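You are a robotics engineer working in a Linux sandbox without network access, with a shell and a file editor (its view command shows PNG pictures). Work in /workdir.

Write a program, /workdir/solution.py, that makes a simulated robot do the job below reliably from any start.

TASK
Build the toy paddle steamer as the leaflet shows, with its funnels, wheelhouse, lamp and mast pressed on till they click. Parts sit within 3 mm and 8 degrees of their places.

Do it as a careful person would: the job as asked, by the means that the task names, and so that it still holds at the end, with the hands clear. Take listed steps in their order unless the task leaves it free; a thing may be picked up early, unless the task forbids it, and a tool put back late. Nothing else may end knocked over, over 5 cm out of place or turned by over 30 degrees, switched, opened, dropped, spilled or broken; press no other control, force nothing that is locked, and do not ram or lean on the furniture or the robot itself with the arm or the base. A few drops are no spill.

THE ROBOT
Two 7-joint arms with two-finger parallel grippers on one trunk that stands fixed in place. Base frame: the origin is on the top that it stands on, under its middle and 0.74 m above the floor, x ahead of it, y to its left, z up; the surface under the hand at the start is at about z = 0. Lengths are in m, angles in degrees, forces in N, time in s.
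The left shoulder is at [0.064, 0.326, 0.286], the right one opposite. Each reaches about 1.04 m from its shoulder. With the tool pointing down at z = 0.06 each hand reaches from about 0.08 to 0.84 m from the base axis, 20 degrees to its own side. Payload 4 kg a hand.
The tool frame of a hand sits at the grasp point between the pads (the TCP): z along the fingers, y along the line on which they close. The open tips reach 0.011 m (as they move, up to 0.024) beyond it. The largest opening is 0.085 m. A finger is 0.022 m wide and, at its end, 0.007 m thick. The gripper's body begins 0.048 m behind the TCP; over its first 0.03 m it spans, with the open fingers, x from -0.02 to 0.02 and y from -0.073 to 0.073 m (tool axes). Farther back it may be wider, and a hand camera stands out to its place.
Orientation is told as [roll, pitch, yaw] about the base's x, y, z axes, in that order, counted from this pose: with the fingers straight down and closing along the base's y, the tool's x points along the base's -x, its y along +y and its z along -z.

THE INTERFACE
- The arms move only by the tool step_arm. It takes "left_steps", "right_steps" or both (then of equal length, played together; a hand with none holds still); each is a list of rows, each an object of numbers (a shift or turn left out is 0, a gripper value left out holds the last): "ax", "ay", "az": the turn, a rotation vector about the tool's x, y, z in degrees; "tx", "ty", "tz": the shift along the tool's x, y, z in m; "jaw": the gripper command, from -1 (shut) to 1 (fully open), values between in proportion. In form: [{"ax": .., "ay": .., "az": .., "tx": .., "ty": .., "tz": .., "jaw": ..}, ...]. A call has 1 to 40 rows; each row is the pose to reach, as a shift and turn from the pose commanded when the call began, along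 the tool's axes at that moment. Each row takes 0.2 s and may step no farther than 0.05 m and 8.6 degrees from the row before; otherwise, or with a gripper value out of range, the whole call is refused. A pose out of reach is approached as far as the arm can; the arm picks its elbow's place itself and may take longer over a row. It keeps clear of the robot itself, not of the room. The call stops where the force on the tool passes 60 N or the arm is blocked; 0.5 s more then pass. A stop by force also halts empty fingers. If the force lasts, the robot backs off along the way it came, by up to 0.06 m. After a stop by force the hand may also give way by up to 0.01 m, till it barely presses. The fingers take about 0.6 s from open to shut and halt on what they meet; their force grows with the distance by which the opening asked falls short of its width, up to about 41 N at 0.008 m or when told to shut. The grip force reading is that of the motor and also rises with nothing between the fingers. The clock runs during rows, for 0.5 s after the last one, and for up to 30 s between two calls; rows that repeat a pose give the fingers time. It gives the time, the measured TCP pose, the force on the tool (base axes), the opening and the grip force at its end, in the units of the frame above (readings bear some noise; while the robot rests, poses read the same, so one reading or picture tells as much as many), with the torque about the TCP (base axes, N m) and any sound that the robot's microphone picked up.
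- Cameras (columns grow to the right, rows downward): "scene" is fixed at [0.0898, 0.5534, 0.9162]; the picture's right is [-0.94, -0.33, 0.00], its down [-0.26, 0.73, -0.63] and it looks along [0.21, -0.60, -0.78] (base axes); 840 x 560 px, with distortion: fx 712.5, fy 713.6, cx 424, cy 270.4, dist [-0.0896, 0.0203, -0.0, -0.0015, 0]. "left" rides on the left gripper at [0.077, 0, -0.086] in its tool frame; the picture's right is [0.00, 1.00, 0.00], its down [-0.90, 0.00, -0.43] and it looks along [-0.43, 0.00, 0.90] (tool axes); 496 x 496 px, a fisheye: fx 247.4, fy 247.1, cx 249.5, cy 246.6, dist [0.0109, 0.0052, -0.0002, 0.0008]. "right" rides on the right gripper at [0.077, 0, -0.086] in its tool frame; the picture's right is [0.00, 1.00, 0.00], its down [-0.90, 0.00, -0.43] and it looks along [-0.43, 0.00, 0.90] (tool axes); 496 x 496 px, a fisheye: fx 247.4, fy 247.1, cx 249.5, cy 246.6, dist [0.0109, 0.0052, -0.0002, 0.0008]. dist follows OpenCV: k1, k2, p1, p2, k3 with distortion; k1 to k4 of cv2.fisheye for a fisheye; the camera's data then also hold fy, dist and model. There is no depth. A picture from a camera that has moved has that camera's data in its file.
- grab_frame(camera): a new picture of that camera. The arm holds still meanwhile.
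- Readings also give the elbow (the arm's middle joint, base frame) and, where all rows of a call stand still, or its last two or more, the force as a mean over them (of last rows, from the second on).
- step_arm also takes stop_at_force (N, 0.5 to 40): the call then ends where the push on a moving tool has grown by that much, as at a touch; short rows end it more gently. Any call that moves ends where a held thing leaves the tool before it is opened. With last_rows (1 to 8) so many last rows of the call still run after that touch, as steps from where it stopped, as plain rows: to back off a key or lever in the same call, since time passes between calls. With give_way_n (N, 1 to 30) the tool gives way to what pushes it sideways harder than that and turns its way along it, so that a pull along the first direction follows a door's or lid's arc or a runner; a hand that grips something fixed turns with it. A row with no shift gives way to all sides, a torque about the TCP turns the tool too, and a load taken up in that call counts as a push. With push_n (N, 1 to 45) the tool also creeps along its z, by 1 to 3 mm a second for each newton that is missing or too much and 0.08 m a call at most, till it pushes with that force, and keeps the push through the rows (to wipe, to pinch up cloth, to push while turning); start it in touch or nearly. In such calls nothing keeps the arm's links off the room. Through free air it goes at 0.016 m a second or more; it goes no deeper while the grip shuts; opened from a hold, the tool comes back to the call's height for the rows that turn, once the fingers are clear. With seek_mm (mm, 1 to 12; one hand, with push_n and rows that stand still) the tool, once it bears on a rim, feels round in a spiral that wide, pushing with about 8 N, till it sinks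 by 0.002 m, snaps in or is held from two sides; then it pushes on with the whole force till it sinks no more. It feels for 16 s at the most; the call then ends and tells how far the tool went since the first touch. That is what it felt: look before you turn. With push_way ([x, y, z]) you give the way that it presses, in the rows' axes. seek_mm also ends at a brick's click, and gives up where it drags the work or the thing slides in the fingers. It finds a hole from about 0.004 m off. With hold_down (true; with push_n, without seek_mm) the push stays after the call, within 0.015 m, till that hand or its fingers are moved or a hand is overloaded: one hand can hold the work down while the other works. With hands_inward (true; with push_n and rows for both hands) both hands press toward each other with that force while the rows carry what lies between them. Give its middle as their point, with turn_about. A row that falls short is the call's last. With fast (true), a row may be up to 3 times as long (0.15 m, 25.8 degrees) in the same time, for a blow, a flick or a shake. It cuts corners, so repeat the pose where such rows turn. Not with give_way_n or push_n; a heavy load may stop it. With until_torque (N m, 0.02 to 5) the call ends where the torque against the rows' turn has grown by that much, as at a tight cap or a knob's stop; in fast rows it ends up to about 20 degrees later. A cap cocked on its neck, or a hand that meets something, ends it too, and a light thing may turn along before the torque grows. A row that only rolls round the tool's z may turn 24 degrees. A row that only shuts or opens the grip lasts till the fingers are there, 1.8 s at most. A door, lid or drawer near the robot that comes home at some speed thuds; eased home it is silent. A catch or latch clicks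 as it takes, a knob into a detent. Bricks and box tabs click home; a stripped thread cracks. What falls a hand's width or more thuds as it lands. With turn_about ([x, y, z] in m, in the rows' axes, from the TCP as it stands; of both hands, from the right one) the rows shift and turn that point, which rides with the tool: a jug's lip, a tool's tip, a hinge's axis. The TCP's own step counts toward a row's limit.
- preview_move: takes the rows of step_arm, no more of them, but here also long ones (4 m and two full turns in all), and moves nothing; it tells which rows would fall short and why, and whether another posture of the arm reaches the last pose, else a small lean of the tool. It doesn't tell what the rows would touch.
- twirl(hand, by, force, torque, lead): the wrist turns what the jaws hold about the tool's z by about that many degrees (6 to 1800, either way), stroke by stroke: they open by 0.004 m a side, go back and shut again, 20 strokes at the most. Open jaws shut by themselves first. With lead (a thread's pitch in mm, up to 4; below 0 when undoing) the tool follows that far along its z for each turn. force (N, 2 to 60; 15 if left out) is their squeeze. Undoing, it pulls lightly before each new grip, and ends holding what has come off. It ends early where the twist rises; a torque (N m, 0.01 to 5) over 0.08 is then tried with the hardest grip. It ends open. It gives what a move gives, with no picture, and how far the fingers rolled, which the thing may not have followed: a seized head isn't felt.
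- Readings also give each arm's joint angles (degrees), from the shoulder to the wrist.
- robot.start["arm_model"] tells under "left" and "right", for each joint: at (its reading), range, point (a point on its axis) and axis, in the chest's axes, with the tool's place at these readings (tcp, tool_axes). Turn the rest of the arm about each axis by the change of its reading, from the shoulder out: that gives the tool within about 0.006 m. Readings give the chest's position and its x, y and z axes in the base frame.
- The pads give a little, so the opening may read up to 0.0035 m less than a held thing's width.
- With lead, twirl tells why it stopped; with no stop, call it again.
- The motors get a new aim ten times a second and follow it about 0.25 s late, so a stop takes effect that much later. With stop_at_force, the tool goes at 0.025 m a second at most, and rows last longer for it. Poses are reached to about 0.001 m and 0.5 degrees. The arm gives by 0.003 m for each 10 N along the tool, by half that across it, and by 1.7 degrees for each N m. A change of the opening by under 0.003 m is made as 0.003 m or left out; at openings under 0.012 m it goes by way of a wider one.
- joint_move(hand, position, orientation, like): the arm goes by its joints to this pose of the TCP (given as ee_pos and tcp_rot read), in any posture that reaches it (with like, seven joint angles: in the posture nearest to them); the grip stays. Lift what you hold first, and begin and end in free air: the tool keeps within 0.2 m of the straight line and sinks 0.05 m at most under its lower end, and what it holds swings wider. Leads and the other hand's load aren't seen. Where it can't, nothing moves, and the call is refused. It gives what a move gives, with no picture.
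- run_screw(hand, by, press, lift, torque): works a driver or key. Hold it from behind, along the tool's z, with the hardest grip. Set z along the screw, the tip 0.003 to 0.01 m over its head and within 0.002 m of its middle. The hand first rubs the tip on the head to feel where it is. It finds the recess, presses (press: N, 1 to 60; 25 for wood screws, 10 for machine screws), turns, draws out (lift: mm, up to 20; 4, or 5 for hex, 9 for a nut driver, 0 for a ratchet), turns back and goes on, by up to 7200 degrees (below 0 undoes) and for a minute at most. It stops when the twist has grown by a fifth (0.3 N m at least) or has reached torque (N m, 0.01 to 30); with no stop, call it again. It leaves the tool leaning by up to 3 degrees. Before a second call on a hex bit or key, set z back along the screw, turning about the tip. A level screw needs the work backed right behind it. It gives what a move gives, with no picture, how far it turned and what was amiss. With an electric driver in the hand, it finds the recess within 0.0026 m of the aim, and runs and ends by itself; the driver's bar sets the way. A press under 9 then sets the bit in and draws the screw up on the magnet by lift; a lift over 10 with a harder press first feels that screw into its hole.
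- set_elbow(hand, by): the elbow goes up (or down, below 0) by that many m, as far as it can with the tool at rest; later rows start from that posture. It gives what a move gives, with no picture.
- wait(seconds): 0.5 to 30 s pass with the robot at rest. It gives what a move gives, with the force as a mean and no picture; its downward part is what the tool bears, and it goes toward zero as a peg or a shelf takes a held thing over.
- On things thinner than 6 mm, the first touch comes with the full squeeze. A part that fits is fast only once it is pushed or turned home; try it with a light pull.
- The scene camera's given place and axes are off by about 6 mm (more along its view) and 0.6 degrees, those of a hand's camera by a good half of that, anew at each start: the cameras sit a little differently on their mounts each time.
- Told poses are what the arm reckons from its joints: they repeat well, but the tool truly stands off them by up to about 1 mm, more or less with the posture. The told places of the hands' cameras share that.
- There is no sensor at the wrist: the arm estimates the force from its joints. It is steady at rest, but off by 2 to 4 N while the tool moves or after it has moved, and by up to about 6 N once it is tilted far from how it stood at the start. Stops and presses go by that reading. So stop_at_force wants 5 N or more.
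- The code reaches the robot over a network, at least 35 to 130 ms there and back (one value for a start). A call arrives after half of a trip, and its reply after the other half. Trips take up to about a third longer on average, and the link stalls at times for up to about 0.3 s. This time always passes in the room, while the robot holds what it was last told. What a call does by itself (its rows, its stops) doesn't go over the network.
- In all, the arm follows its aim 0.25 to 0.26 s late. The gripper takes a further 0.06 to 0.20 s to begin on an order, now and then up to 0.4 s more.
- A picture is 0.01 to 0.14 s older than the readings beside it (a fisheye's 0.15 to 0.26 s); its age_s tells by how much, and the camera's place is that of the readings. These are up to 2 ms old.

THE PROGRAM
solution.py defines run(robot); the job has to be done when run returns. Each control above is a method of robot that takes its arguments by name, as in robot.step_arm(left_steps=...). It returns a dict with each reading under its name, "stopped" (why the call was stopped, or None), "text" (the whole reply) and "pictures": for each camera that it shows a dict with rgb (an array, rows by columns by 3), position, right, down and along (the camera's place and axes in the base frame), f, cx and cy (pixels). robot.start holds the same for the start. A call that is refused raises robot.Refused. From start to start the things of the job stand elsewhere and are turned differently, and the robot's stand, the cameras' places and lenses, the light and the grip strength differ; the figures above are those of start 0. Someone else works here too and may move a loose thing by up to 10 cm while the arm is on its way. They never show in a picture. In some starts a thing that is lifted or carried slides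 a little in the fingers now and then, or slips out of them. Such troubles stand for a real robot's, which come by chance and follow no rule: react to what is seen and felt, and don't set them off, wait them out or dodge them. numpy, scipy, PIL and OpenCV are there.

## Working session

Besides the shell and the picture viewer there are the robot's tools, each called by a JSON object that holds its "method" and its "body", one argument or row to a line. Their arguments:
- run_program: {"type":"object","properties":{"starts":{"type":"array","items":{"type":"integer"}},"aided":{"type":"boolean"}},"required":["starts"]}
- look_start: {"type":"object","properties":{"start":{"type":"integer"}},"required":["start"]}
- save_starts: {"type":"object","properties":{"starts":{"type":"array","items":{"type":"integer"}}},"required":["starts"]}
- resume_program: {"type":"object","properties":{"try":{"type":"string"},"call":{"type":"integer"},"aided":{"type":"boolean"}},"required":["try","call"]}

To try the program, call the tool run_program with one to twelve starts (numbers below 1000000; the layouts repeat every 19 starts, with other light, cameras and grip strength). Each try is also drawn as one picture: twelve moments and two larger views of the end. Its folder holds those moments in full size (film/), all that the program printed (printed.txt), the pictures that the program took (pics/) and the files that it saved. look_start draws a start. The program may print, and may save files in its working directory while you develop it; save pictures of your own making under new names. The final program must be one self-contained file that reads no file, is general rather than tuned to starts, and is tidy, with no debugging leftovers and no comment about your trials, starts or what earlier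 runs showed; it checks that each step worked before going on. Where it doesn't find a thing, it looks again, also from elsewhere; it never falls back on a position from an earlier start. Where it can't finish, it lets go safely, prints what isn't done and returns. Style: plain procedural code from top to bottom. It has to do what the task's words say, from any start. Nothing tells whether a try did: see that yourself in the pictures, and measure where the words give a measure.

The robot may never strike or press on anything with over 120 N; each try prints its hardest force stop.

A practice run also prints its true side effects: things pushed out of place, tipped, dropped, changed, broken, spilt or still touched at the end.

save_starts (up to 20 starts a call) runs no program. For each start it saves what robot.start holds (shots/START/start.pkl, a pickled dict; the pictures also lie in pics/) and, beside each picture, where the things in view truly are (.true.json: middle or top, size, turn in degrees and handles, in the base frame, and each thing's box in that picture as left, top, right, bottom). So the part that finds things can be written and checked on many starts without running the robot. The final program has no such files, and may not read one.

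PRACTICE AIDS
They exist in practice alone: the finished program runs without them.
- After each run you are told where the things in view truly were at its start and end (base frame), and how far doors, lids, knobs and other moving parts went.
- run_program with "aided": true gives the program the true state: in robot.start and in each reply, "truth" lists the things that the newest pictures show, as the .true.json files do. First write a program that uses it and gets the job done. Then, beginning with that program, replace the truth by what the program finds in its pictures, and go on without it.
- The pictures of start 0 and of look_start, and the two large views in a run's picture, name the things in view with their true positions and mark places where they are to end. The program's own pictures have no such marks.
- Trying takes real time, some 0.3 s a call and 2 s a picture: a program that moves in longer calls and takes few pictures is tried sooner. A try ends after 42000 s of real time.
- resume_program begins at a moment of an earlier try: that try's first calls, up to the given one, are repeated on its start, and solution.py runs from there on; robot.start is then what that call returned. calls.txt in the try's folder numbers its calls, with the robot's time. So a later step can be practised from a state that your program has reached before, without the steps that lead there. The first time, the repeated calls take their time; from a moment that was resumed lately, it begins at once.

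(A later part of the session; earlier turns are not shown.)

```bash
cd /workdir && cat src/58_maps.py src/60_finding.py
```

```text
# ---------------------------------------------------------------- the table as a map

MAP_CORNER, MAP_STEP, MAP_SIZE = np.array([-0.2, -0.7]), 2 * MM, (560, 700)
WORKSPACE = np.array([[0.0, -0.5], [0.72, 0.5]])


def cloud_of(things):
    clouds = [np.zeros((0, 3))]
    for thing in things:
        shape = shape_of(thing["kind"])
        clouds.append(apply(thing["pose"], shape["cloud"]))
        if "halo" in thing:
            clouds.append(apply(thing["pose"], shape["skin"] + 2 * thing["halo"] * shape["normals"]))
    return np.vstack(clouds)


def map_cells(points):
    cells = ((points[..., :2] - MAP_CORNER) / MAP_STEP).astype(int).clip(0, np.subtract(MAP_SIZE, 1))
    return cells[..., 0], cells[..., 1]


def height_map(things, margin):
    """How high anything rises within a margin of each spot."""
    heights, cloud = np.zeros(MAP_SIZE, np.float32), cloud_of(things)
    np.maximum.at(heights, map_cells(cloud), cloud[:, 2])
    heights = cv2.morphologyEx(heights, cv2.MORPH_CLOSE, np.ones((5, 5)))
    return cv2.dilate(heights, cv2.getStructuringElement(cv2.MORPH_ELLIPSE, (2 * round(margin / MAP_STEP) + 1,) * 2))


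def floor_under(cell, points, margin=0.0):
    """The height of the board or the table under each point, or that of the cell's relief if it has one."""
    if not cell["board"]:
        return np.zeros(points.shape[:-1])
    inside = abs(apply(inverse(cell["board"]["pose"]), points)[..., :2]) < np.multiply(BOARD[:2], MM) + margin
    heights = BOARD[2] * MM * (inside[..., 0] & inside[..., 1])
    return np.maximum(heights, cell["relief"][map_cells(points)]) if "relief" in cell else heights


def rest(cell, kind, pose):
    """A part let straight down, or lifted, till it just touches what is under it."""
    points = apply(pose, shape_of(kind)["cloud"])
    return shift(np.max(floor_under(cell, points) - points[:, 2]) * Z) @ pose


def settle(cell, kind, pose):
    """Where a part comes to rest from a pose, tipping over an edge if it has to."""
    shape = shape_of(kind)
    body = np.vstack([shape["corners"], shape["skin"][::1 + len(shape["skin"]) // 400]])
    centre = apply(pose, shape["skin"].mean(0))
    tips = np.radians([size * turn(Z, a)[:3, 0] for size in (12, 5, 1.5) for a in range(0, 360, 30)] + [0 * Z])
    turns = Rotation.from_rotvec(-tips).as_matrix()
    for _ in range(12):
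        points = (apply(pose, body) - centre) @ turns + centre
        lifts = (floor_under(cell, points) - points[..., 2]).max(1)
        best = np.argmin(lifts + 0.5 * MM * length(tips))
        pose, centre = nudge(np.r_[lifts[best] * Z, tips[best]], centre) @ pose, centre + lifts[best] * Z
        if not tips[best].any():
            break
    return pose


# ---------------------------------------------------------------- finding things

# Hue, its tolerance, and the ranges of saturation and of brightness (the grey board is 1).
PAINTS = {"red": (2, 8, 0.33, 2, 0.4, 9), "orange": (21, 6, 0.45, 2, 0.6, 9), "brown": (22, 8, 0.3, 2, 0, 1.2),
          "tan": (36, 3, 0.4, 0.7, 0.6, 9), "yellow": (47, 5, 0.55, 2, 0.5, 9), "green": (125, 35, 0.25, 2, 0.2, 9),
          "blue": (220, 12, 0.33, 2, 0.4, 9), "grey": (0, 180, 0, 0.08, 0.7, 1.3),
          "pale": (0, 180, 0, 0.3, 0.55, 9), "dark": (0, 180, 0, 0.35, 0, 0.9)}
ROUGHLY = {"white": "pale", "glazed": "pale", "black": "dark"}
TABLE_BRIGHTNESS = 1.7
SCORE = itemgetter("score")


def within(values, low, high, softness):
    return np.clip(np.minimum(values - low, high - values) / softness + 1, 0, 1)


def paint_map(cell, view, paint):
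    """How much each pixel looks like a paint, from 0 to 1. Black and white go by what lies behind them."""
    hue, tint, bright = cv2.split(cv2.cvtColor(view["rgb"] / cell["greys"][view["hand"]], cv2.COLOR_RGB2HSV))
    if paint == "glazed":
        return np.maximum(likeness(cell, view, "white"), cv2.dilate(likeness(cell, view, "blue"), None))
    if paint in PAINTS:
        middle, tolerance, *ranges = PAINTS[paint]
        return (within(wrap(hue - middle), -tolerance, tolerance, 3) * within(tint, *ranges[:2], 0.1)
                * within(bright, *ranges[2:], 0.2))
    pixels = project(view, camera_of(cell, view), apply(cell["board"]["pose"], shape_of("board")["points"]))
    on_board = cv2.fillConvexPoly(np.zeros_like(bright), cv2.convexHull(pixels.round().astype(np.int32)), 1)
    ratio = 100 * bright / cv2.blur(TABLE_BRIGHTNESS - (TABLE_BRIGHTNESS - 1) * cv2.erode(on_board, None), (3, 3))
    plain = np.where((tint < 0.25) & (ratio > 50), ratio, 100).clip(60, 140).astype(np.uint8)
    near, wide = cv2.medianBlur(plain, 61), cv2.medianBlur(plain, 241).astype(np.float32)
    if paint == "black":
        return within(tint * bright, 0, 0.12, 0.08) * within(ratio / near, 0, 0.6, 0.25) * within(tint, 0, 0.3, 0.15)
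    contrast = ratio / np.minimum(near, 1.15 * wide)
    return np.where(on_board > 0, within(tint, 0, 0.15, 0.05) * within(contrast, 1.2, 9, 0.12),
                    within(tint, 0, 0.07 + 0.05 * within(contrast, 0, 0.8, 0.1), 0.04) * within(bright, 1, 9, 0.2))


def likeness(cell, view, paint):
    if paint not in view["maps"]:
        view["maps"][paint] = paint_map(cell, view, paint)
    return view["maps"][paint]


@lru_cache(maxsize=None)
def attitudes(kind):
    """The ways a part can lie: the attitude, the yaw after which it repeats, and how unusual it is."""
    period = 1 if kind in ROUND else 180 if kind in TWO_ENDED else 360
    overturned = {"main deck": 0.15, "upper deck": 0.08, "funnel": 0.08, "lifeboat": 0.08}
    on_back = {"funnel": 0, "wheelhouse": 0, "lamp": 0, "barrel": 0, "funnel top": 0.08, "lifeboat": 0.08, "mast": 0.15}
    on_side = {"saloon": 0.08, "wheelhouse": 0.08, "flag": 0.08}
    ways = ((np.eye(4), period, {kind: 0}), (turn(X, 180), period, overturned), (turn(X, 90), 360, on_side),
            (turn(Y, -90), 180 if kind in REVERSIBLE else 360, on_back))
    return [(attitude, repeat, handicaps[kind]) for attitude, repeat, handicaps in ways if kind in handicaps]


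def grid_step(kind):
    return max(2.5 * MM, shape_of(kind)["radius"] / 20)


@lru_cache(maxsize=None)
def templates(kind):
    """For each attitude: the heights that show, its handicap, and a pose and a footprint for each yaw."""
    shape, step, found = shape_of(kind), grid_step(kind), []
    half = int(shape["radius"] / step) + 4
    for attitude, period, handicap in attitudes(kind):
        skin = apply(attitude, shape["skin"])
        size = np.ptp(skin, axis=0)
        heights = [np.average(skin[:, 2] - skin[:, 2].min(), weights=apply(attitude, shape["normals"])[:, 2].clip(0))]
        if size[2] > 1.2 * size.min():
            heights = size[2] * np.array([0.2, 0.5, 0.8])
        poses = [turn(Z, yaw) @ attitude @ shift(-shape["middle"])
                 for yaw in np.arange(0, period, round(80 * step / shape["radius"]))]
        footprints = []
        for pose in poses:
            inside = np.zeros((2 * half + 1, 2 * half + 1), np.float32)
            for piece in shape["solids"]:
                if piece["paint"] == shape["paint"]:
                    corners = apply(pose, piece["corners"])[:, 1::-1] / step
                    corners -= 0.4 * unit(corners - corners.mean(0))
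                    cv2.fillConvexPoly(inside, cv2.convexHull(((corners + half) * 16).astype(np.int32)), 1, 8, 4)
            rim = cv2.dilate(inside, np.ones((7, 7))) - cv2.dilate(inside, np.ones((3, 3)))
            footprints.append(inside / inside.sum() - 0.7 * rim / rim.sum())
        found.append((heights, handicap, poses, footprints))
    return found


def guesses(cell, views, kind, area):
    """The poses in an area at which a part's footprint matches its paint best."""
    xs, ys = (np.arange(low, high, grid_step(kind)) for low, high in area.T)
    ground = np.stack(np.meshgrid(xs, ys, [0.0], indexing="ij"), -1)[:, :, 0]
    ground[..., 2] = floor_under(cell, ground)
    coarse, sights = ground[1::3, 1::3] + 12 * MM * Z, []
    for view in views:
        camera = camera_of(cell, view)
        seen = in_sight(view, camera, coarse.reshape(-1, 3), cell["things"]).reshape(coarse.shape[:2])
        weight = cv2.resize(seen * (0.3 / length(coarse - camera[:3, 3])) ** 2, (len(ys), len(xs)))
        sights.append((view, camera, weight, likeness(cell, view, shape_of(kind)["paint"])))
    total = sum(weight for _, _, weight, _ in sights) + 0.3
    found, near = [], max(4, int(0.6 * shape_of(kind)["radius"] / grid_step(kind)))
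    for heights, handicap, poses, footprints in templates(kind):
        plan = sum(weight * sample(image, project(view, camera, ground + height * Z))
                   for view, camera, weight, image in sights for height in heights) / total / len(heights)
        scores = np.array([cv2.filter2D(plan.astype(np.float32), -1, footprint, borderType=cv2.BORDER_CONSTANT)
                           for footprint in footprints])
        best = scores.max()
        for _ in range(2 if handicap else 5):
            if scores.max() < max(0.08, 0.45 * best):
                break
            _, i, j = np.unravel_index(scores.argmax(), scores.shape)
            patch = np.s_[max(i - near, 0):i + near + 1, max(j - near, 0):j + near + 1]
            local, here = scores[(slice(None), *patch)].reshape(len(scores), -1), []
            for k in np.argsort(-local.max(1)):
                if local[k].max() > 0.65 * local.max() and all(gap(poses[k], other)[1] > 25 for other in here):
                    spot = ground[patch].reshape(-1, 3)[local[k].argmax()]
                    here.append(shift(spot) @ poses[k])
            found += here[:20 if local.max() > 0.8 * best else 6]
            scores[(slice(None), *patch)] = 0
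    return found


def evidence(cell, views, thing, paint, keenness):
    """How well a thing's edges show, how much of a paint lies in and round it, and how much of it is in sight."""
    shape, blockers = shape_of(thing["kind"]), [thing] + [t for t in cell["things"] if t is not thing]
    sums, exposed = np.array([0, 0, 0, 8.0]), 0
    for view in views:
        camera = view["camera"]
        eye = apply(inverse(thing["pose"]), camera[:3, 3])
        chosen = facing_edges(shape, eye)
        facing = np.sum(shape["normals"] * unit(eye - shape["skin"]), 1) * (shape["skin paints"] == shape["paint"])
        faces = np.flatnonzero(facing > 0.25)[::1 + len(facing) // 500]
        spots = apply(thing["pose"], np.vstack([shape["points"][chosen], shape["skin"][faces]]))
        edges_seen, faces_seen = np.split(in_sight(view, camera, spots, blockers), [len(chosen)])
        if edges_seen.sum() < 4 or not faces_seen.any():
            continue
        exposed = max(exposed, faces_seen.mean())
        points, pixels, normals, sizes = draw_edges(view, camera, shape, thing["pose"], chosen[edges_seen])
        inner = behind_thing(thing, 2 * points - camera[:3, 3], camera[:3, 3], -0.3 * MM)
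        miss, clear = find_edges(view, pixels, normals, 2)
        image, outline = likeness(cell, view, paint), sizes * ~inner
        inside = np.average(sample(image, project(view, camera, spots[len(chosen):][faces_seen])),
                            weights=facing[faces][faces_seen])
        sums += [sizes @ (np.minimum(keenness * clear, 1) * np.exp(-(miss / 0.9) ** 2) - 0.3 * inner),
                 outline.sum() * inside, outline @ sample(image, pixels + 2.5 * normals), outline.sum()]
    return *sums[:3] / sums[3], exposed


def presence(cell, views, thing):
    """How well the pictures bear out a thing where it is expected: about 0 for not at all, 1 for entirely."""
    paint = shape_of(thing["kind"])["paint"]
    edges, inside, _, exposed = evidence(cell, views, thing, ROUGHLY.get(paint, paint), 2.5)
    return edges * min(inside / 0.3, exposed / 0.15, 1)


def intrusion(cell, thing):
    """The share of a thing's surface that lies inside other things."""
    shape = shape_of(thing["kind"])
    skin = apply(thing["pose"], shape["skin"][::1 + len(shape["skin"]) // 150])
    inside = np.zeros(len(skin), bool)
    for other in cell["things"]:
        reach = shape["radius"] + shape_of(other["kind"])["radius"]
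        if other is not thing and length(centre_of(other) - centre_of(thing)) < reach:
            points = apply(inverse(other["pose"]), skin)
            for planes in (piece["planes"] for piece in shape_of(other["kind"])["solids"]):
                inside |= (points @ planes[:, :3].T + planes[:, 3]).max(1) < other.get("halo", 0) - 2 * MM
    return inside.mean()


def resemblance(cell, views, thing):
    """Like presence, but stricter, since it has to tell a part from all else on the table."""
    edges, inside, outside, exposed = evidence(cell, views, thing, shape_of(thing["kind"])["paint"], 1)
    return ((0.7 * edges + 0.5 * (min(inside, 0.75) - outside)) * min(inside / 0.35, exposed / 0.3, 1)
            * within(intrusion(cell, thing), 0, 0.12, 0.3))


def lean_of(thing):
    """By how many degrees a part is off lying flat."""
    upward = abs(thing["pose"][2, :3])
    if thing["kind"] in ROUND + ("axle",):
        along = upward[1 if thing["kind"] == "axle" else 2]
        upward = [along, np.sqrt(abs(1 - along ** 2))]
    return np.degrees(np.arccos(min(max(upward), 1)))


def resting_freedom(cell, thing, slack):
    """A part that lies flat can only slide and spin; one that is propped on something can tip too."""
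    corners = apply(thing["pose"], shape_of(thing["kind"])["corners"])
    flat = lean_of(thing) < 1.6 and abs(floor_under(cell, centre_of(thing)) - corners[:, 2].min()) < MM
    pivot = shift(centre_of(thing))
    return freedom([thing], pivot, (slack, slack, 0.02 if flat else 2), (0.01, 0.01, 12) if flat else (8, 8, 12))


def best_views(cell, views, thing, count=3):
    shape = shape_of(thing["kind"])
    points = apply(thing["pose"], shape["skin"][::len(shape["skin"]) // 20])
    others = [other for other in cell["things"] if other is not thing]
    cameras = [camera_of(cell, view) for view in views]
    worth = np.array([np.mean(in_sight(view, camera, points, others) / length(points - camera[:3, 3]))
                      for view, camera in zip(views, cameras)])
    return [views[i] for i in np.argsort(-worth)[:count] if worth[i] > 0.4 * worth.max()]


def try_pose(cell, views, kind, pose):
    """Fit a part from a pose at which it may rest, and score the outcome."""
    thing = {"kind": kind, "pose": pose}
    thing["views"] = best_views(cell, views, thing)
    reaches = (10, 6, 4) if shape_of(kind)["radius"] > 0.05 else (5, 3)
    fit(cell, thing["views"], [resting_freedom(cell, thing, 4)], reaches)
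    fit(cell, thing["views"], [resting_freedom(cell, thing, 2)], (2.5, 2))
    thing["score"] = resemblance(cell, thing["views"], thing)
    return thing


@lru_cache(maxsize=None)
def upsides(kind):
    """The directions, in a part's frame, that can point up when it lies still, and how unusual each is."""
    ways = [(*(attitude @ same)[2, :3], odd) for attitude, _, odd in attitudes(kind) for same in symmetries(kind)]
    return np.array(ways)[:, :3], np.array(ways)[:, 3]


def oddness(cell, thing):
    """How much it speaks against a pose that the part lies in an unusual way, leans, floats or has sunk in."""
    ups, odd = upsides(thing["kind"])
    askew = np.degrees(np.arccos((ups @ thing["pose"][2, :3]).clip(-1, 1)))
    afloat = gap(rest(cell, thing["kind"], thing["pose"]), thing["pose"])[0]
    return np.min(odd + 0.003 * (askew - 35).clip(0)) + 0.003 * lean_of(thing) + 25 * max(0, afloat - 1.5 * MM)


def variant(cell, thing, dice):
    """Another pose to try: the first guess jogged, or on uneven ground the fitted pose tipped or on another side."""
    kind, shape, luck = thing["kind"], shape_of(thing["kind"]), dice.random()
    twist = dice.normal(size=6) * [4 * MM, 4 * MM, 0, 0.14, 0.14, 0.16]
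    outline = 1.25 * apply(thing["pose"], shape["cloud"]) - 0.25 * centre_of(thing)
    if luck < 0.5 or np.ptp(floor_under(cell, outline)) < MM:
        guess = nudge(twist * [1, 1, 0, 0, 0, 1], apply(thing["guess"], shape["middle"])) @ thing["guess"]
        return settle(cell, kind, guess), guess
    if luck < 0.75:
        return rest(cell, kind, nudge(twist, centre_of(thing)) @ thing["pose"]), thing["guess"]
    quarters = Rotation.create_group("O").as_rotvec()[dice.integers(24)]
    return rest(cell, kind, thing["pose"] @ nudge(np.r_[0 * Z, quarters], shape["solids"][0]["middle"])), thing["guess"]


def search(cell, views, kind, area=WORKSPACE):
    """The likeliest place of a part that is not among the known things, with its score."""
    cell = dict(cell, things=[{"halo": MM, **thing} for thing in cell["things"]])
    rivals, dice = [], np.random.default_rng(0)

    def attempt(pose, guess):
        thing = dict(try_pose(cell, views, kind, pose), guess=guess)
        thing["score"] -= oddness(cell, thing)
        alike = [other for other in rivals if length(centre_of(other) - centre_of(thing)) < 10 * MM
                 and gap(nearest_twin(kind, other["pose"], thing["pose"]), thing["pose"])[1] < 20]
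        rivals[:] = sorted([other for other in rivals if not among(other, alike)] + [max(alike + [thing], key=SCORE)],
                           key=SCORE, reverse=True)

    for guess in guesses(cell, views, kind, area):
        attempt(settle(cell, kind, guess), guess)
    for count in range(200):
        if not rivals or rivals[0]["score"] < 0.2 or count > max(30, 700 * (1.02 - rivals[0]["score"])):
            break
        close = [thing for thing in rivals[:16] if thing["score"] > 0.55 * rivals[0]["score"]]
        attempt(*variant(cell, close[int(dice.random() ** 2 * len(close))], dice))
    return rivals[0] if rivals else {"kind": kind, "score": 0}


def balance_colours(cell, views):
    """Take each camera's grey from the dull middle tones under it, which are mostly the board's."""
    for hand in HANDS:
        colours = np.vstack([view["rgb"][80:290:3, 80:420:3].reshape(-1, 3) for view in views if view["hand"] == hand])
        grey = np.median(colours[colours.min(1) > 0.65 * colours.max(1)], 0)
        for _ in range(3):
            ratios = colours / grey
            grey = np.median(colours[(ratios.min(1) > 0.9 * ratios.max(1)) & (abs(ratios[:, 1] - 1) < 0.35)], 0)
        cell["greys"][hand] = grey


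def find_board(cell, views):
    bare = dict(cell, board=None)
    guess = rest(bare, "board", guesses(bare, views, "board", WORKSPACE)[0])
    guess = guess @ turn(Z, 180 * (guess[0, 0] < 0))
    tries = [{"kind": "board", "pose": shift(x, y, 0) @ guess @ turn(Z, yaw)}
             for x, y, yaw in product((-0.015, 0, 0.015), (-0.02, 0, 0.02), (-1, 1))]
    for board in tries:
        fit(bare, views, [freedom([board], board["pose"], (15, 15, 0), (0, 0, 4))], (10, 7, 4, 2, 2))
    return max(tries, key=lambda board: board["matched"])


def find_leaflet(cell, views):
    """The leaflet is the stretch of paper white that leans back behind the board's far side."""
    foot = cell["board"]["pose"] @ shift((BOARD[0] + 35) * MM, 0, 0)
    ys, shares = np.meshgrid(np.arange(-0.5, 0.5, 2 * MM), np.linspace(0.03, 0.4, 25))
    face = apply(foot, np.stack([0.142 * shares, ys, 0.27 * shares], -1))
    votes = 0
    for view in views:
        camera = camera_of(cell, view)
        seen = in_sight(view, camera, face.reshape(-1, 3), cell["things"]).reshape(ys.shape)
        votes += (seen * (sample(likeness(cell, view, "white"), project(view, camera, face)) - 0.4)).sum(0)
    leaflet = {"kind": "leaflet", "pose": foot @ shift(0, ys[0, np.convolve(votes, np.ones(209), "same").argmax()], 0)}
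    fit(cell, views, [freedom([leaflet], leaflet["pose"], (3, 3, 0), (0, 0, 0.3))], (4, 3, 2))
    return dict(leaflet, halo=5 * MM)
```

```bash
cd /workdir && cat src/70_planning.py src/80_moving.py
```

```text
# ---------------------------------------------------------------- room to move

def clearance(pose, opening, offsets, cloud, enough=12 * MM):
    """The gap between a hand and a cloud of points, for each offset of the hand along its own axes."""
    points, gaps = apply(inverse(pose), cloud), np.full(len(offsets), enough)
    lows, highs = hand_boxes(opening)
    below, above = offsets.min(0) - enough, offsets.max(0) + enough
    points = points[((points > lows.min(0) + below) & (points < highs.max(0) + above)).all(1)]
    for low, high in zip(lows, highs):
        near = points[((points > low + below) & (points < high + above)).all(1)]
        if len(near):
            near = near[::1 + len(near) // 600] - offsets[:, None]
            gaps = np.minimum(gaps, length(np.maximum(low - near, near - high).clip(0)).min(1))
    return gaps


def arm_points(hand, pose, elbow=None):
    """Points along the middle of an arm, from its finger tips to its shoulder, and its camera."""
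    _, usual_elbow, wrist = posture(hand, pose)
    joints = [pose[:3, 3], wrist, usual_elbow if elbow is None else elbow, shoulder_of(hand)]
    return np.vstack([np.linspace(a, b, 10) for a, b in zip(joints, joints[1:])] + [apply(pose, 0.06 * X - 0.1 * Z)])


def apart(points, others):
    return length(points[:, None] - others).min()


def strain(hand, pose):
    """How awkward a tool pose is for an arm. It is infinite where the arm cannot take the pose."""
    tilt = angle(pose[:3, 2], -Z)
    if tilt > 84:
        return np.inf
    joints, elbow, wrist = posture(hand, pose)
    off_pole = length(np.linspace(shoulder_of(hand), wrist, 20)[:, :2]).min()
    spare = np.array([150 - abs(joints[0]), 143 - joints[3], joints[3] - 22, 115 - abs(joints[4]),
                      joints[5] - 14, 114 - joints[5], 160 - abs(joints[6]), 150 * (off_pole - 0.055)])
    if spare.min() < 0:
        return np.inf
    return (np.sum((1 - spare / 15).clip(0) ** 2) + 0.5 * (tilt / 45) ** 2 + 0.2 * (joints[6] / 160) ** 2
            + 4 * length(pose[:2, 3] - shoulder_of(hand)[:2]) ** 3)


# ---------------------------------------------------------------- choosing grasps

def holds(kind):
    """Where two pads can hold a part: middle, yaw of the closing line, width, half length and half height."""
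    round_holds = {"funnel": (18, 23.6, 18), "funnel top": (6, 25.4, 6), "roof": (4.5, 39.4, 4.5),
                   "orange ring": (4.5, 27.4, 1.5), "white ring": (4.5, 27.4, 1.5), "barrel": (10, 20.4, 2.5),
                   "lamp": (6.8, 15.8, 6.8), "mast": (41, 10, 17), "flag": (10, 13.6, 10)}
    if kind in round_holds:
        z, width, half = round_holds[kind]
        return [((0, 0, z), yaw, width, 0, half) for yaw in ((0, 18, -18, 180, 162, 198) if kind == "flag" else (0,))]
    return [(middle, yaw + about, *sizes) for about in (0, 180) for middle, yaw, *sizes in {
        "axle": [((0, 51, 13), 0, 18, 11, 11)],
        "main deck": [((x, 0, DECK / 2), 0, 58, 11, DECK / 2) for x in (-55, 10, 46, 56)],
        "saloon": [((x, 0, SALOON / 2), 0, 46, 11, SALOON / 2) for x in (0, 20, 40)],
        "upper deck": [((x, 0, UPPER / 2), 0, 54, 11, UPPER / 2) for x in (-50, -25, 0, 25, 50)],
        "wheelhouse": [((0, 0, 13), 0, 34, 11, 13), ((0, 0, 13), 90, 30, 13, 13)],
        "lifeboat": [((0, 0, 6.5), 0, 49.6, 1.3, 6.5), ((0, 0, 6.5), 90, 22, 11, 6.5)]}[kind]]


@lru_cache(maxsize=None)
def grasps(kind):
    """Tool poses in a part's frame. Each has offsets across its pads, and what a poor hold costs at each."""
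    shape, found = shape_of(kind), []
    for middle, yaw, width, half_length, half_height in holds(kind):
        patch = np.array([(x * half_length, 0, z * half_height)
                          for x in np.linspace(-0.8, 0.8, 5) for z in np.linspace(-0.95, 0.95, 20)])
        depths = np.arange(2 - half_height / 2, half_height + 5, max(0.5, half_height / 9))
        offsets = np.array([(x, 0, depth) for x in np.arange(-15, 15.1, 1.5) for depth in depths])
        for tilt in np.arange(0, 1 if kind == "axle" else 360, 7.5):
            x, _, z = (apply(inverse(turn(Y, tilt) @ DOWN), patch) - offsets[:, None]).transpose(2, 0, 1)
            touch = (-z / 3).clip(0, 1) * ((11 - abs(x)) / 2).clip(0, 1) * (z > -24)
            held = 2 * half_height * touch.mean(1) + 1e-9
            costs = (6 / held + 0.03 * abs(np.sum(touch * x, 1)) / (touch.sum(1) + 1e-9)
                     + 0.05 * (-z.min(1) - 16).clip(0) + 0.015 * abs(middle[0]))
            pose = (shift(np.multiply(middle, MM)) @ turn(Z, yaw) @ turn(Y, tilt) @ DOWN
                    @ shift(0, 0, -tip_reach(width * MM)))
            sound = costs < costs.min() + 2
            found.append({"pose": pose, "width": width * MM, "offsets": offsets[sound] * MM, "costs": costs[sound]})
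    least = min(grasp["costs"].min() for grasp in found)
    return [dict(grasp, costs=grasp["costs"] - least) for grasp in found]


def site_of(cell, thing, poses):
    """What surrounds a part at these poses: the level that it rests on, and all else as a cloud of points."""
    shape = shape_of(thing["kind"])
    centre, level = apply(poses[0], shape["middle"]), apply(poses[0], shape["corners"])[:, 2].min()
    cloud = cloud_of([other for other in cell["things"] + [cell["board"]] if other is not thing])
    aside, radius = length((cloud - centre)[:, :2]), shape["radius"] + 30 * MM
    return {"poses": poses, "centre": centre, "level": level, "radius": radius,
            "cloud": cloud[(aside < 0.35) & ((aside > radius) | (cloud[:, 2] > level + MM))]}


def crowding(cell, site, pose, width, offsets, play):
    """What it costs to have the fingers here, opened by some play on each side, for each offset of the hand."""
    corners = apply(pose, hand_points(width, 1.0)[None] + offsets[:, None])
    near = length((corners - site["centre"])[..., :2]) < site["radius"]
    under = (corners[..., 2] - np.maximum(floor_under(cell, corners, 2 * MM), site["level"] * near)).min(1) / MM
    costs, free = np.full(len(offsets), np.inf), under > 0.7
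    if free.any():
        around = clearance(pose, width + 2 * play, offsets[free], site["cloud"]) / MM
        costs[free] = np.where(around > 0.5, 0.6 / under[free] ** 2 + 2 / (around + 1e-9) - 1 / 6, np.inf)
    return costs


def best_ends(cell, site, grasp, ranked, plays, budget):
    """For each offset of a grasp, the cheapest of the ranked tool poses at a site: its cost, pose and play."""
    costs, choices = np.full(len(grasp["offsets"]), np.inf), {}
    for awkward, pose in ranked:
        if awkward > budget:
            break
        for play in plays:
            here = (awkward + crowding(cell, site, pose, grasp["width"], grasp["offsets"], play)
                    + 100 * (plays[0] - play))
            choices.update({i: (pose, play) for i in np.flatnonzero(here < costs)})
            costs = np.minimum(costs, here)
    return costs, choices


def plan_move(cell, thing, goals, budget):
    """The best way to take a part and set it at one of the goal poses, or None."""
    kind = thing["kind"]
    sites = site_of(cell, thing, [thing["pose"] @ same for same in symmetries(kind)]), site_of(cell, thing, goals)
    options, best = [], None
    for hand in HANDS:
        for grasp in grasps(kind):
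            picks, places = ([(strain(hand, pose) + 2 * failed_at(cell, hand, pose), pose)
                              for pose in site["poses"] @ grasp["pose"]] for site in sites)
            picks = [(cost + reluctance(cell, hand, pose), pose) for cost, pose in picks if cost < budget]
            ends = [sorted(ranked, key=lambda entry: entry[0]) for ranked in (picks, places)]
            if picks:
                options.append((grasp["costs"].min() + ends[0][0][0] + ends[1][0][0], hand, grasp, ends))
    for least, hand, grasp, ends in sorted(options, key=lambda option: option[0]):
        if least > budget:
            break
        (pick_costs, picks), (place_costs, places) = (
            best_ends(cell, site, grasp, ranked, plays, ranked[0][0] + budget - least)
            for site, ranked, plays in zip(sites, ends, ((6 * MM, RELEASE), (RELEASE,))))
        costs = grasp["costs"] + pick_costs + place_costs
        own_gaps = clearance(grasp["pose"], grasp["width"] + 4 * MM, grasp["offsets"], shape_of(kind)["cloud"], MM)
        costs[own_gaps < MM] = np.inf
        i = costs.argmin()
        if costs[i] < budget:
            budget, offset = 0.85 * costs[i] - 0.05, shift(grasp["offsets"][i])
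            best = {"cost": costs[i], "hand": hand, "width": grasp["width"], "play": picks[i][1],
                    "pick": picks[i][0] @ offset, "place": places[i][0] @ offset}
    return best


def failed_at(cell, hand, pose):
    """About how often a hand has failed at a pose like this one."""
    failures = [gap(pose, failed) for which, failed in cell["failures"] if which == hand]
    return sum(max(0, 1 - degrees / 50) for metres, degrees in failures if metres < 0.04)


def reluctance(cell, hand, pose):
    """Rather stay with the way that a hand is already poised than change it."""
    distance, turned = gap(pose_of(cell, hand), pose)
    return 0.5 if distance > 0.12 else min(turned / 60, 0.5)


def free_spot(cell, thing):
    """A place on the board with room round it for a part and a hand."""
    grid = np.array(list(product(range(-BOARD[0], BOARD[0], 10), range(-BOARD[1], BOARD[1], 10), [BOARD[2]]))) * MM
    spots, radius = apply(cell["board"]["pose"], grid), shape_of(thing["kind"])["radius"]
    empty = height_map([other for other in cell["things"] if other is not thing], 0) == 0
    room = cv2.distanceTransform(empty.astype(np.uint8), cv2.DIST_L2, 5)[map_cells(spots)] * MAP_STEP
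    room = np.minimum(room, (np.multiply(BOARD[:2], MM) - abs(grid[:, :2])).min(1))
    merit = np.minimum(room, radius + 70 * MM) - 0.05 * length(spots - centre_of(thing)) - 0.2 * abs(spots[:, 0] - 0.36)
    return spots[merit.argmax()]


def handy_lies(cell, thing):
    """Poses at a free spot from which a part is easy to fit: upright ones, and ones with its top to the far arm."""
    kind, spot = thing["kind"], free_spot(cell, thing)
    bearing = heading(shoulder_of("right" if spot[1] > 0 else "left") - spot)
    upright = [turn(Z, yaw) for yaw in range(0, attitudes(kind)[0][1], 30)]
    lying = [turn(Z, bearing + aside - heading(attitude[:3, 2])) @ attitude
             for attitude, _, _ in attitudes(kind) if abs(attitude[2, 2]) < 0.5 for aside in (-15, 0, 15)]
    heights = height_map([other for other in cell["things"] if other is not thing], 6 * MM)
    groups = [[rest(cell, kind, shift(spot) @ attitude @ shift(-shape_of(kind)["middle"])) for attitude in group]
              for group in (upright, lying)]
    groups = [[pose @ same for pose in group if not heights[map_cells(apply(pose, shape_of(kind)["cloud"]))].any()
               for same in symmetries(kind)] for group in groups]
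    return [group for group in groups if group]


def best_release(cell, thing, goals):
    """The tool pose that sets a held part at one of the goal poses most easily, and its cost."""
    hand, site = thing["hand"], site_of(cell, thing, goals)
    poses = [goal @ inverse(thing["pose"]) @ pose_of(cell, hand) for goal in goals]
    costs = [strain(hand, pose) + 6 * failed_at(cell, hand, pose)
             + min(crowding(cell, site, pose, thing["width"], np.zeros((1, 3)), RELEASE)[0],
                   15 + crowding(cell, site, shift(3 * MM * Z) @ pose, thing["width"], np.zeros((1, 3)), 0)[0])
             for pose in poses]
    return poses[np.argmin(costs)], min(costs)


# ---------------------------------------------------------------- moving and looking

def tool_at(hand, x, y, z, yaw, tilt=0):
    """A tool pose given for the left hand, and mirrored for the right one."""
    return shift(x, y * SIDE[hand], z) @ turn(Z, yaw * SIDE[hand]) @ turn(Y, -tilt) @ DOWN


def width_of(cell, hand):
    return cell["reading"][hand + "_gripper_width"]


def held_by(cell, hand):
    return [thing for thing in cell["things"] if thing.get("hand") == hand]


def note(cell, reading):
    """Keep the robot's reply. What a hand holds has moved along with it."""
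    for hand in HANDS:
        for thing in held_by(cell, hand):
            thing["pose"] = tool_pose(reading, hand) @ inverse(pose_of(cell, hand)) @ thing["pose"]
    cell["reading"] = reading
    cell["clicked"] |= any(sound in str(reading.get("heard")) for sound in ("snap", "click"))


def move(cell, hand, corners, step=45 * MM, opening=None, **options):
    """Take the tool through poses along straight lines. True if it got to the last one unhindered."""
    poses = []
    for a, b in zip([cell["aims"][hand]] + corners, corners):
        count = int(np.max(np.divide(gap(a, b), (step, 8)))) + 1
        poses += [blend(a, b, (i + 1) / count) for i in range(count)]
    jaw = {} if opening is None else {"jaw": float(np.clip(2 * opening / OPEN - 1, -1, 1))}
    rows = []
    for pose in inverse(cell["aims"][hand]) @ poses[:40]:
        numbers = np.r_[pose[:3, 3], np.degrees(rotation_between(np.eye(4), pose))].tolist()
        rows.append(dict(zip(("tx", "ty", "tz", "ax", "ay", "az"), numbers), **jaw))
    try:
        note(cell, cell["robot"].step_arm(**{hand + "_steps": rows}, **options))
    except cell["robot"].Refused:
        return False
    distance, turned = gap(pose_of(cell, hand), poses[len(rows) - 1])
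    arrived = not cell["reading"]["stopped"] and distance < 4 * MM and turned < 2
    cell["aims"][hand] = blend(poses[len(rows) - 1], pose_of(cell, hand), 0.3 if arrived else 1)
    return arrived and (len(poses) <= 40 or move(cell, hand, poses[40:], step, opening, **options))


def set_fingers(cell, hand, opening):
    move(cell, hand, [cell["aims"][hand]], opening=opening)


def rise(cell, hand, height, **options):
    return move(cell, hand, [shift(height * Z) @ pose_of(cell, hand)], **options)


def route(cell, hand, goal):
    """Poses that swing a hand round its shoulder to a goal, as low as the things in its way allow."""
    here, held = pose_of(cell, hand), held_by(cell, hand)
    start = polar_of(hand, here, cell["reading"][hand + "_joint angles"][6])
    end = polar_of(hand, goal, posture(hand, goal)[0][6])
    count = int(max(gap(here, goal)[0] / 0.03, (length(end[3:] - start[3:]) + abs(end[0] - start[0]) / 2) / 7)) + 2
    poses = [from_polar(hand, polar) for polar in np.linspace(start, end, count)]
    body = np.vstack([hand_points(round(width_of(cell, hand), 3), 12 * MM), apply(inverse(here), cloud_of(held))])
    heights = height_map([thing for thing in cell["things"]
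                          if not among(thing, held) and thing["kind"] not in ("arm base", "trunk")], 16 * MM)
    needed, leeway = [], 12 * MM + sum(0.08 * shape_of(thing["kind"])["radius"] for thing in held)
    for pose in poses:
        points = apply(pose, body)
        needed.append(pose[2, 3] + max(0, np.max(heights[map_cells(points)].clip(30 * MM) + leeway - points[:, 2])))
    needed = np.max([needed, needed[1:] + [0], [0] + needed[:-1]], 0)
    arch = np.minimum(np.maximum.accumulate(needed), np.maximum.accumulate(needed[::-1])[::-1])
    return [shift((height - pose[2, 3]) * Z) @ pose for height, pose in zip(arch, poses)]


def arm_of(cell, hand):
    return arm_points(hand, pose_of(cell, hand), np.array(cell["reading"][hand + "_elbow"]))


def straighten(cell, hand, pose):
    """Go by the joints to a pose in free air, if the arm is far from the plain elbow-up posture for it."""
    joints = posture(hand, pose)[0]
    if abs(joints - cell["reading"][hand + "_joint angles"]).max() > 45:
        orientation = Rotation.from_matrix((pose @ DOWN)[:3, :3]).as_euler("xyz", degrees=True)
        try:
            note(cell, cell["robot"].joint_move(hand=hand, position=pose[:3, 3].tolist(),
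                                                orientation=orientation.tolist(), like=joints.tolist()))
        except cell["robot"].Refused:
            return
        cell["aims"][hand] = pose_of(cell, hand)


def raise_elbow(cell, hand):
    """The elbow drifts aside as the arm moves. Bring it back over the line from shoulder to wrist."""
    way = posture(hand, pose_of(cell, hand))[1] - cell["reading"][hand + "_elbow"]
    if way[2] > 15 * MM:
        note(cell, cell["robot"].set_elbow(hand=hand, by=float(way[2])))


def park(cell, hand):
    spin = np.clip(-SIDE[hand] * cell["reading"][hand + "_joint angles"][6], -120, 120)
    return move(cell, hand, route(cell, hand, from_polar(hand, (24 * SIDE[hand], 0.35, 0.24, 0, 0, spin))))


def travel(cell, hand, goal, opening=None):
    """Take a hand over everything to a goal, with the other arm out of its way. True if it arrived."""
    raise_elbow(cell, hand)
    poses = route(cell, hand, goal)
    room = max([0.15] + [0.11 + shape_of(thing["kind"])["radius"] for thing in held_by(cell, hand)])
    if min(apart(arm_points(hand, pose), arm_of(cell, OTHER[hand])) for pose in poses + [goal]) < room:
        park(cell, OTHER[hand])
    return move(cell, hand, poses + [poses[-1], goal], opening=opening)


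def start_afresh(cell, hand, pose):
    """After a move to a pose has fallen short: remember that, clear the way and untwist the arm."""
    cell["failures"].append((hand, pose))
    park(cell, OTHER[hand])
    if not held_by(cell, hand) and park(cell, hand):
        straighten(cell, hand, pose_of(cell, hand))


def look(cell, hand):
    note(cell, cell["robot"].wait(seconds=0.5))
    picture = cell["robot"].grab_frame(camera=hand)["pictures"][hand]
    return view_of(picture, hand, cell["reading"])


def vantage_points(cell, hand, points):
    """Poses from which a free hand can look at some points, each with how good its view is."""
    middle, other_arm = points.mean(0), arm_of(cell, OTHER[hand])
    heights, body = height_map(cell["things"], 20 * MM), hand_points(OPEN, 20 * MM)
    poses = [pose_of(cell, hand)]
    for bearing, distance, slope, tilt, roll in product(range(0, 360, 30), (0.17, 0.23, 0.3), (30, 50), (30, 55),
                                                        range(0, 360, 90)):
        poses.append(shift(middle) @ turn(Z, bearing) @ shift(turn(Y, slope)[:3, 0] * -distance) @ turn(Y, -tilt)
                     @ DOWN @ turn(Z, roll) @ shift(-cell["lenses"][hand][1][:3, 3]))
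    found = []
    for pose in poses:
        awkward = strain(hand, pose)
        if awkward > 2.2 or apart(arm_points(hand, pose), other_arm) < 0.155:
            continue
        filled = apply(pose, body)
        if np.min(filled[:, 2] - heights[map_cells(filled)]) > 25 * MM:
            view, mount = cell["lenses"][hand]
            hands = {hand: (pose, OPEN), OTHER[hand]: (pose_of(cell, OTHER[hand]), width_of(cell, OTHER[hand]))}
            seen = in_sight(dict(view, hands=hands), pose @ mount, points, cell["things"]).mean()
            worth = seen / max(length((pose @ mount)[:3, 3] - middle), 0.17) * (1 - 0.1 * awkward)
            way = abs(posture(hand, pose)[0] - cell["reading"][hand + "_joint angles"]).max()
            found.append((worth * (1.2 if pose is poses[0] else 1 - way / 600), pose))
    return found


def look_across(cell, hand, points, eyes):
    """Look at points with a free hand, from another side than they were seen from by these eyes."""
    middle, lens = points.mean(0), cell["lenses"][hand][1][:3, 3]

    def merit(vantage):
        sight = unit(apply(vantage[1], lens) - middle)
        return vantage[0] * min([length(np.cross(sight, unit(eye - middle))) for eye in eyes] + [0.8])

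    vantages = vantage_points(cell, hand, points)
    if vantages:
        pose = max(vantages, key=merit)[1]
        if gap(pose, pose_of(cell, hand))[0] > MM or width_of(cell, hand) < OPEN - 5 * MM:
            move(cell, hand, route(cell, hand, pose) + [pose], opening=OPEN)
    return look(cell, hand)
```

```bash
cd /workdir && cat src/85_tracking.py
```

```text
# ---------------------------------------------------------------- the boat

# The leaflet's steps: the part, the step whose part carries it (0 is the hull), its place on that part (x and z),
# how far it goes down over its peg (all in mm), and whether it clicks.
STACK = HULL_TOP + DECK + SALOON + UPPER
STEPS = (("hull", None, 0, 0, 0, False),
         ("axle", 0, 0, 32.3, 10, False),
         ("main deck", 0, 0, HULL_TOP, 60, False),
         ("saloon", 0, 0, HULL_TOP + DECK, 50, False),
         ("upper deck", 0, 0, STACK - UPPER, 24, False),
         ("funnel", 0, -POST, STACK, 16, True),
         ("funnel", 0, POST, STACK, 16, True),
         ("funnel top", 5, 0, 36, 9, False),
         ("funnel top", 6, 0, 36, 9, False),
         ("wheelhouse", 4, 56, UPPER, 7, True),
         ("roof", 9, 0, 26, 18, False),
         ("lifeboat", 4, -56, UPPER, 9, False),
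         ("lamp", 9, 0, 35, 9, True),
         ("orange ring", 2, -92, DECK, 22, False),
         ("white ring", 2, -92, DECK + 8.7, 13, False),
         ("barrel", 2, 98, DECK, 10, False),
         ("mast", 2, 131, DECK, 12, True),
         ("flag", 16, 0, 59.5, 23, False))


def place_of(cell, step):
    _, carrier, x, z, _, _ = STEPS[step]
    pose = cell["boat"][carrier]["pose"] @ shift(x * MM, 0, z * MM)
    if STEPS[carrier][0] in ROUND:
        pose[:3, :3] = cell["boat"][0]["pose"][:3, :3]
    return pose


def goals_of(cell, step):
    return [place_of(cell, step) @ same for same in symmetries(STEPS[step][0])]


def in_place(cell, thing, step, proud=0.0):
    """Whether all of a part is close to its place, or at most so much higher."""
    place, corners = nearest_twin(thing["kind"], place_of(cell, step), thing["pose"]), shape_of(thing["kind"])["corners"]
    place = shift(np.clip(thing["pose"][2, 3] - place[2, 3], 0, proud) * Z) @ place
    return (length(apply(place, corners) - apply(thing["pose"], corners)).max() < 2.8 * MM
            and gap(place, thing["pose"])[1] < 7)


def rides_on(step, carrier):
    return step == carrier or (step > 0 and rides_on(STEPS[step][1], carrier))


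def boat_freedoms(cell):
    """The whole boat may have slid on the board, and each part, with all that it carries, has a little play."""
    boat, freedoms = cell["boat"], []
    for step, thing in sorted(boat.items()):
        riders = [boat[other] for other in boat if rides_on(other, step)]
        if step:
            thing["pose"] = frame(*thing["pose"][:3, :3].T, place_of(cell, step)[:3, 3])
        slide, spin = (0.3, 0.7) if step else (3, 1.5)
        freedoms.append(freedom(riders, thing["pose"], (slide, slide, 0), (0, 0, spin)))
    return freedoms


def add_to_boat(cell, thing, step):
    place = place_of(cell, step)
    skew = rotation_between(place, nearest_twin(thing["kind"], thing["pose"], place))[2]
    thing["pose"] = place @ turn(Z, np.degrees(skew))
    cell["boat"][step] = thing


# ---------------------------------------------------------------- keeping track of the parts

SURVEY = ((0.54, 0.34, 0.26, 30, 0), (0.36, 0.3, 0.22, 30, 0), (0.25, 0.22, 0.2, 0, -15))
OVER_BOARD = ((0.33, 0.05, 0.19, 0, 0), (0.32, 0.08, 0.19, 90, 10), (0.33, 0.05, 0.19, 180, 0))
EASIEST_FIRST = ("main deck", "saloon", "upper deck", "axle", "funnel", "lifeboat", "orange ring", "wheelhouse",
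                 "white ring", "roof", "lamp", "flag", "barrel", "funnel top", "mast")


def convincing(thing):
    return thing["score"] > (0.4 if thing["kind"] in ("hull", "mast") else 0.5)


def loose_parts(cell, kinds=EASIEST_FIRST):
    return [thing for thing in cell["things"]
            if thing["kind"] in kinds and "hand" not in thing and not among(thing, cell["boat"].values())]


def without(cell, *things):
    return dict(cell, things=[other for other in cell["things"] if not among(other, things)])


def forget(cell, thing):
    cell.update(without(cell, thing))


def around(point, radius):
    return np.array([point[:2] - radius, point[:2] + radius])


def look_over_table(cell, aside):
    """Pictures of the whole table, taken from the survey's stops or some way aside from them."""
    views = []
    for hand, stop in product(HANDS, SURVEY + OVER_BOARD):
        travel(cell, hand, shift(aside) @ tool_at(hand, *stop), OPEN)
        views.append(look(cell, hand))
        cell["lenses"][hand] = views[-1], inverse(pose_of(cell, hand)) @ views[-1]["told"]
    return views


def find_missing(cell, views):
    """Search for each part whose place is not known: on the board and the table, then on top of the other things."""
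    for kind in EASIEST_FIRST:
        for _ in range(sum(row[0] == kind for row in STEPS) - sum(thing["kind"] == kind for thing in cell["things"])):
            found = [search(cell, views, kind)]
            if found[0]["score"] < 0.8:
                parts = [thing for thing in cell["things"] if "halo" not in thing]
                found.append(search(dict(cell, relief=height_map(parts, 0)), views, kind))
                found += [try_pose(cell, views, kind, place_of(cell, step)) for step, row in enumerate(STEPS)
                          if row[0] == kind and row[1] in cell["boat"] and step not in cell["boat"]]
            thing = max(found, key=SCORE)
            if convincing(thing):
                cell["things"].append(thing)


def survey(cell, aside):
    """Look over the table, calibrate the cameras on the three big parts, and find the rest. False without a hull."""
    for hand in HANDS:
        straighten(cell, hand, tool_at(hand, *SURVEY[0]))
    views = look_over_table(cell, aside)
    central = views[3:6] + views[9:]
    balance_colours(cell, views[1:6] + views[7:])
    cell["board"] = find_board(cell, views)
    big = [search(cell, central, "hull")]
    if not convincing(big[0]):
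        return False
    cell["slack"] = 0.45
    fit(cell, views, [resting_freedom(cell, big[0], 5)], (16, 12, 8, 5, 3, 2), calibrate=True)
    cell["things"].append(big[0])
    cell["boat"][0] = big[0]
    for kind in EASIEST_FIRST[:2]:
        big += filter(convincing, [search(cell, central, kind)])
    fit(cell, views, [resting_freedom(cell, thing, 5) for thing in big], calibrate=True)
    cell["things"] += big[1:]
    cell["board"] = find_board(cell, views)
    for view in views:
        view["maps"].clear()
    cell["things"].append(find_leaflet(cell, views))
    find_missing(cell, views)
    return True


def survey_again(cell, aside):
    """Check on the boat and on every loose part, and search for those that are missing or have moved."""
    views = look_over_table(cell, aside)
    fit(cell, views, boat_freedoms(cell), (12, 8, 5, 3, 2))
    for thing in loose_parts(cell):
        found = try_pose(without(cell, thing), views, thing["kind"], thing["pose"])
        if found["score"] > 0.8:
            thing.update(found)
        else:
            forget(cell, thing)
    find_missing(cell, views)


def look_closely(cell, thing, view):
    """Correct a loose part's pose from a close picture. Forget the part if it is not there or anywhere near."""
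    kind, others, radius = thing["kind"], without(cell, thing), shape_of(thing["kind"])["radius"]
    views = [view] + thing["views"][:3]
    found = max(try_pose(others, views, kind, thing["pose"]),
                search(others, views, kind, around(centre_of(thing), radius + 20 * MM)), key=SCORE)
    fit(others, [view], [freedom([found], shift(centre_of(found)), (3, 3, 0), (0, 0, 3))], (6, 3, 2))
    there, found["score"] = presence(others, [view], found) > 0.4, resemblance(others, [view], found)
    if not there or found["score"] < 0.85:
        moved = search(others, [view], kind, around(centre_of(thing), radius + 0.13))
        if convincing(moved) and moved["score"] > found["score"] + 0.15 * there:
            there, found = True, moved
    if there:
        thing.update(found)
    else:
        forget(cell, thing)
    return there


def check_neighbours(cell, thing, view):
    """Someone may have moved the parts that lay round this one."""
    for other in loose_parts(without(cell, thing)):
        points = apply(other["pose"], shape_of(other["kind"])["skin"][::10])
        if (length(centre_of(other) - centre_of(thing)) < 0.16
                and in_sight(view, camera_of(cell, view), points, without(cell, other)["things"]).mean() > 0.7):
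            found = try_pose(without(cell, other), [view], other["kind"], other["pose"])
            if presence(without(cell, other), [view], found) < 0.25:
                moved = search(without(cell, other), [view], other["kind"], around(centre_of(other), 0.16))
                if convincing(moved):
                    other.update(moved)
```

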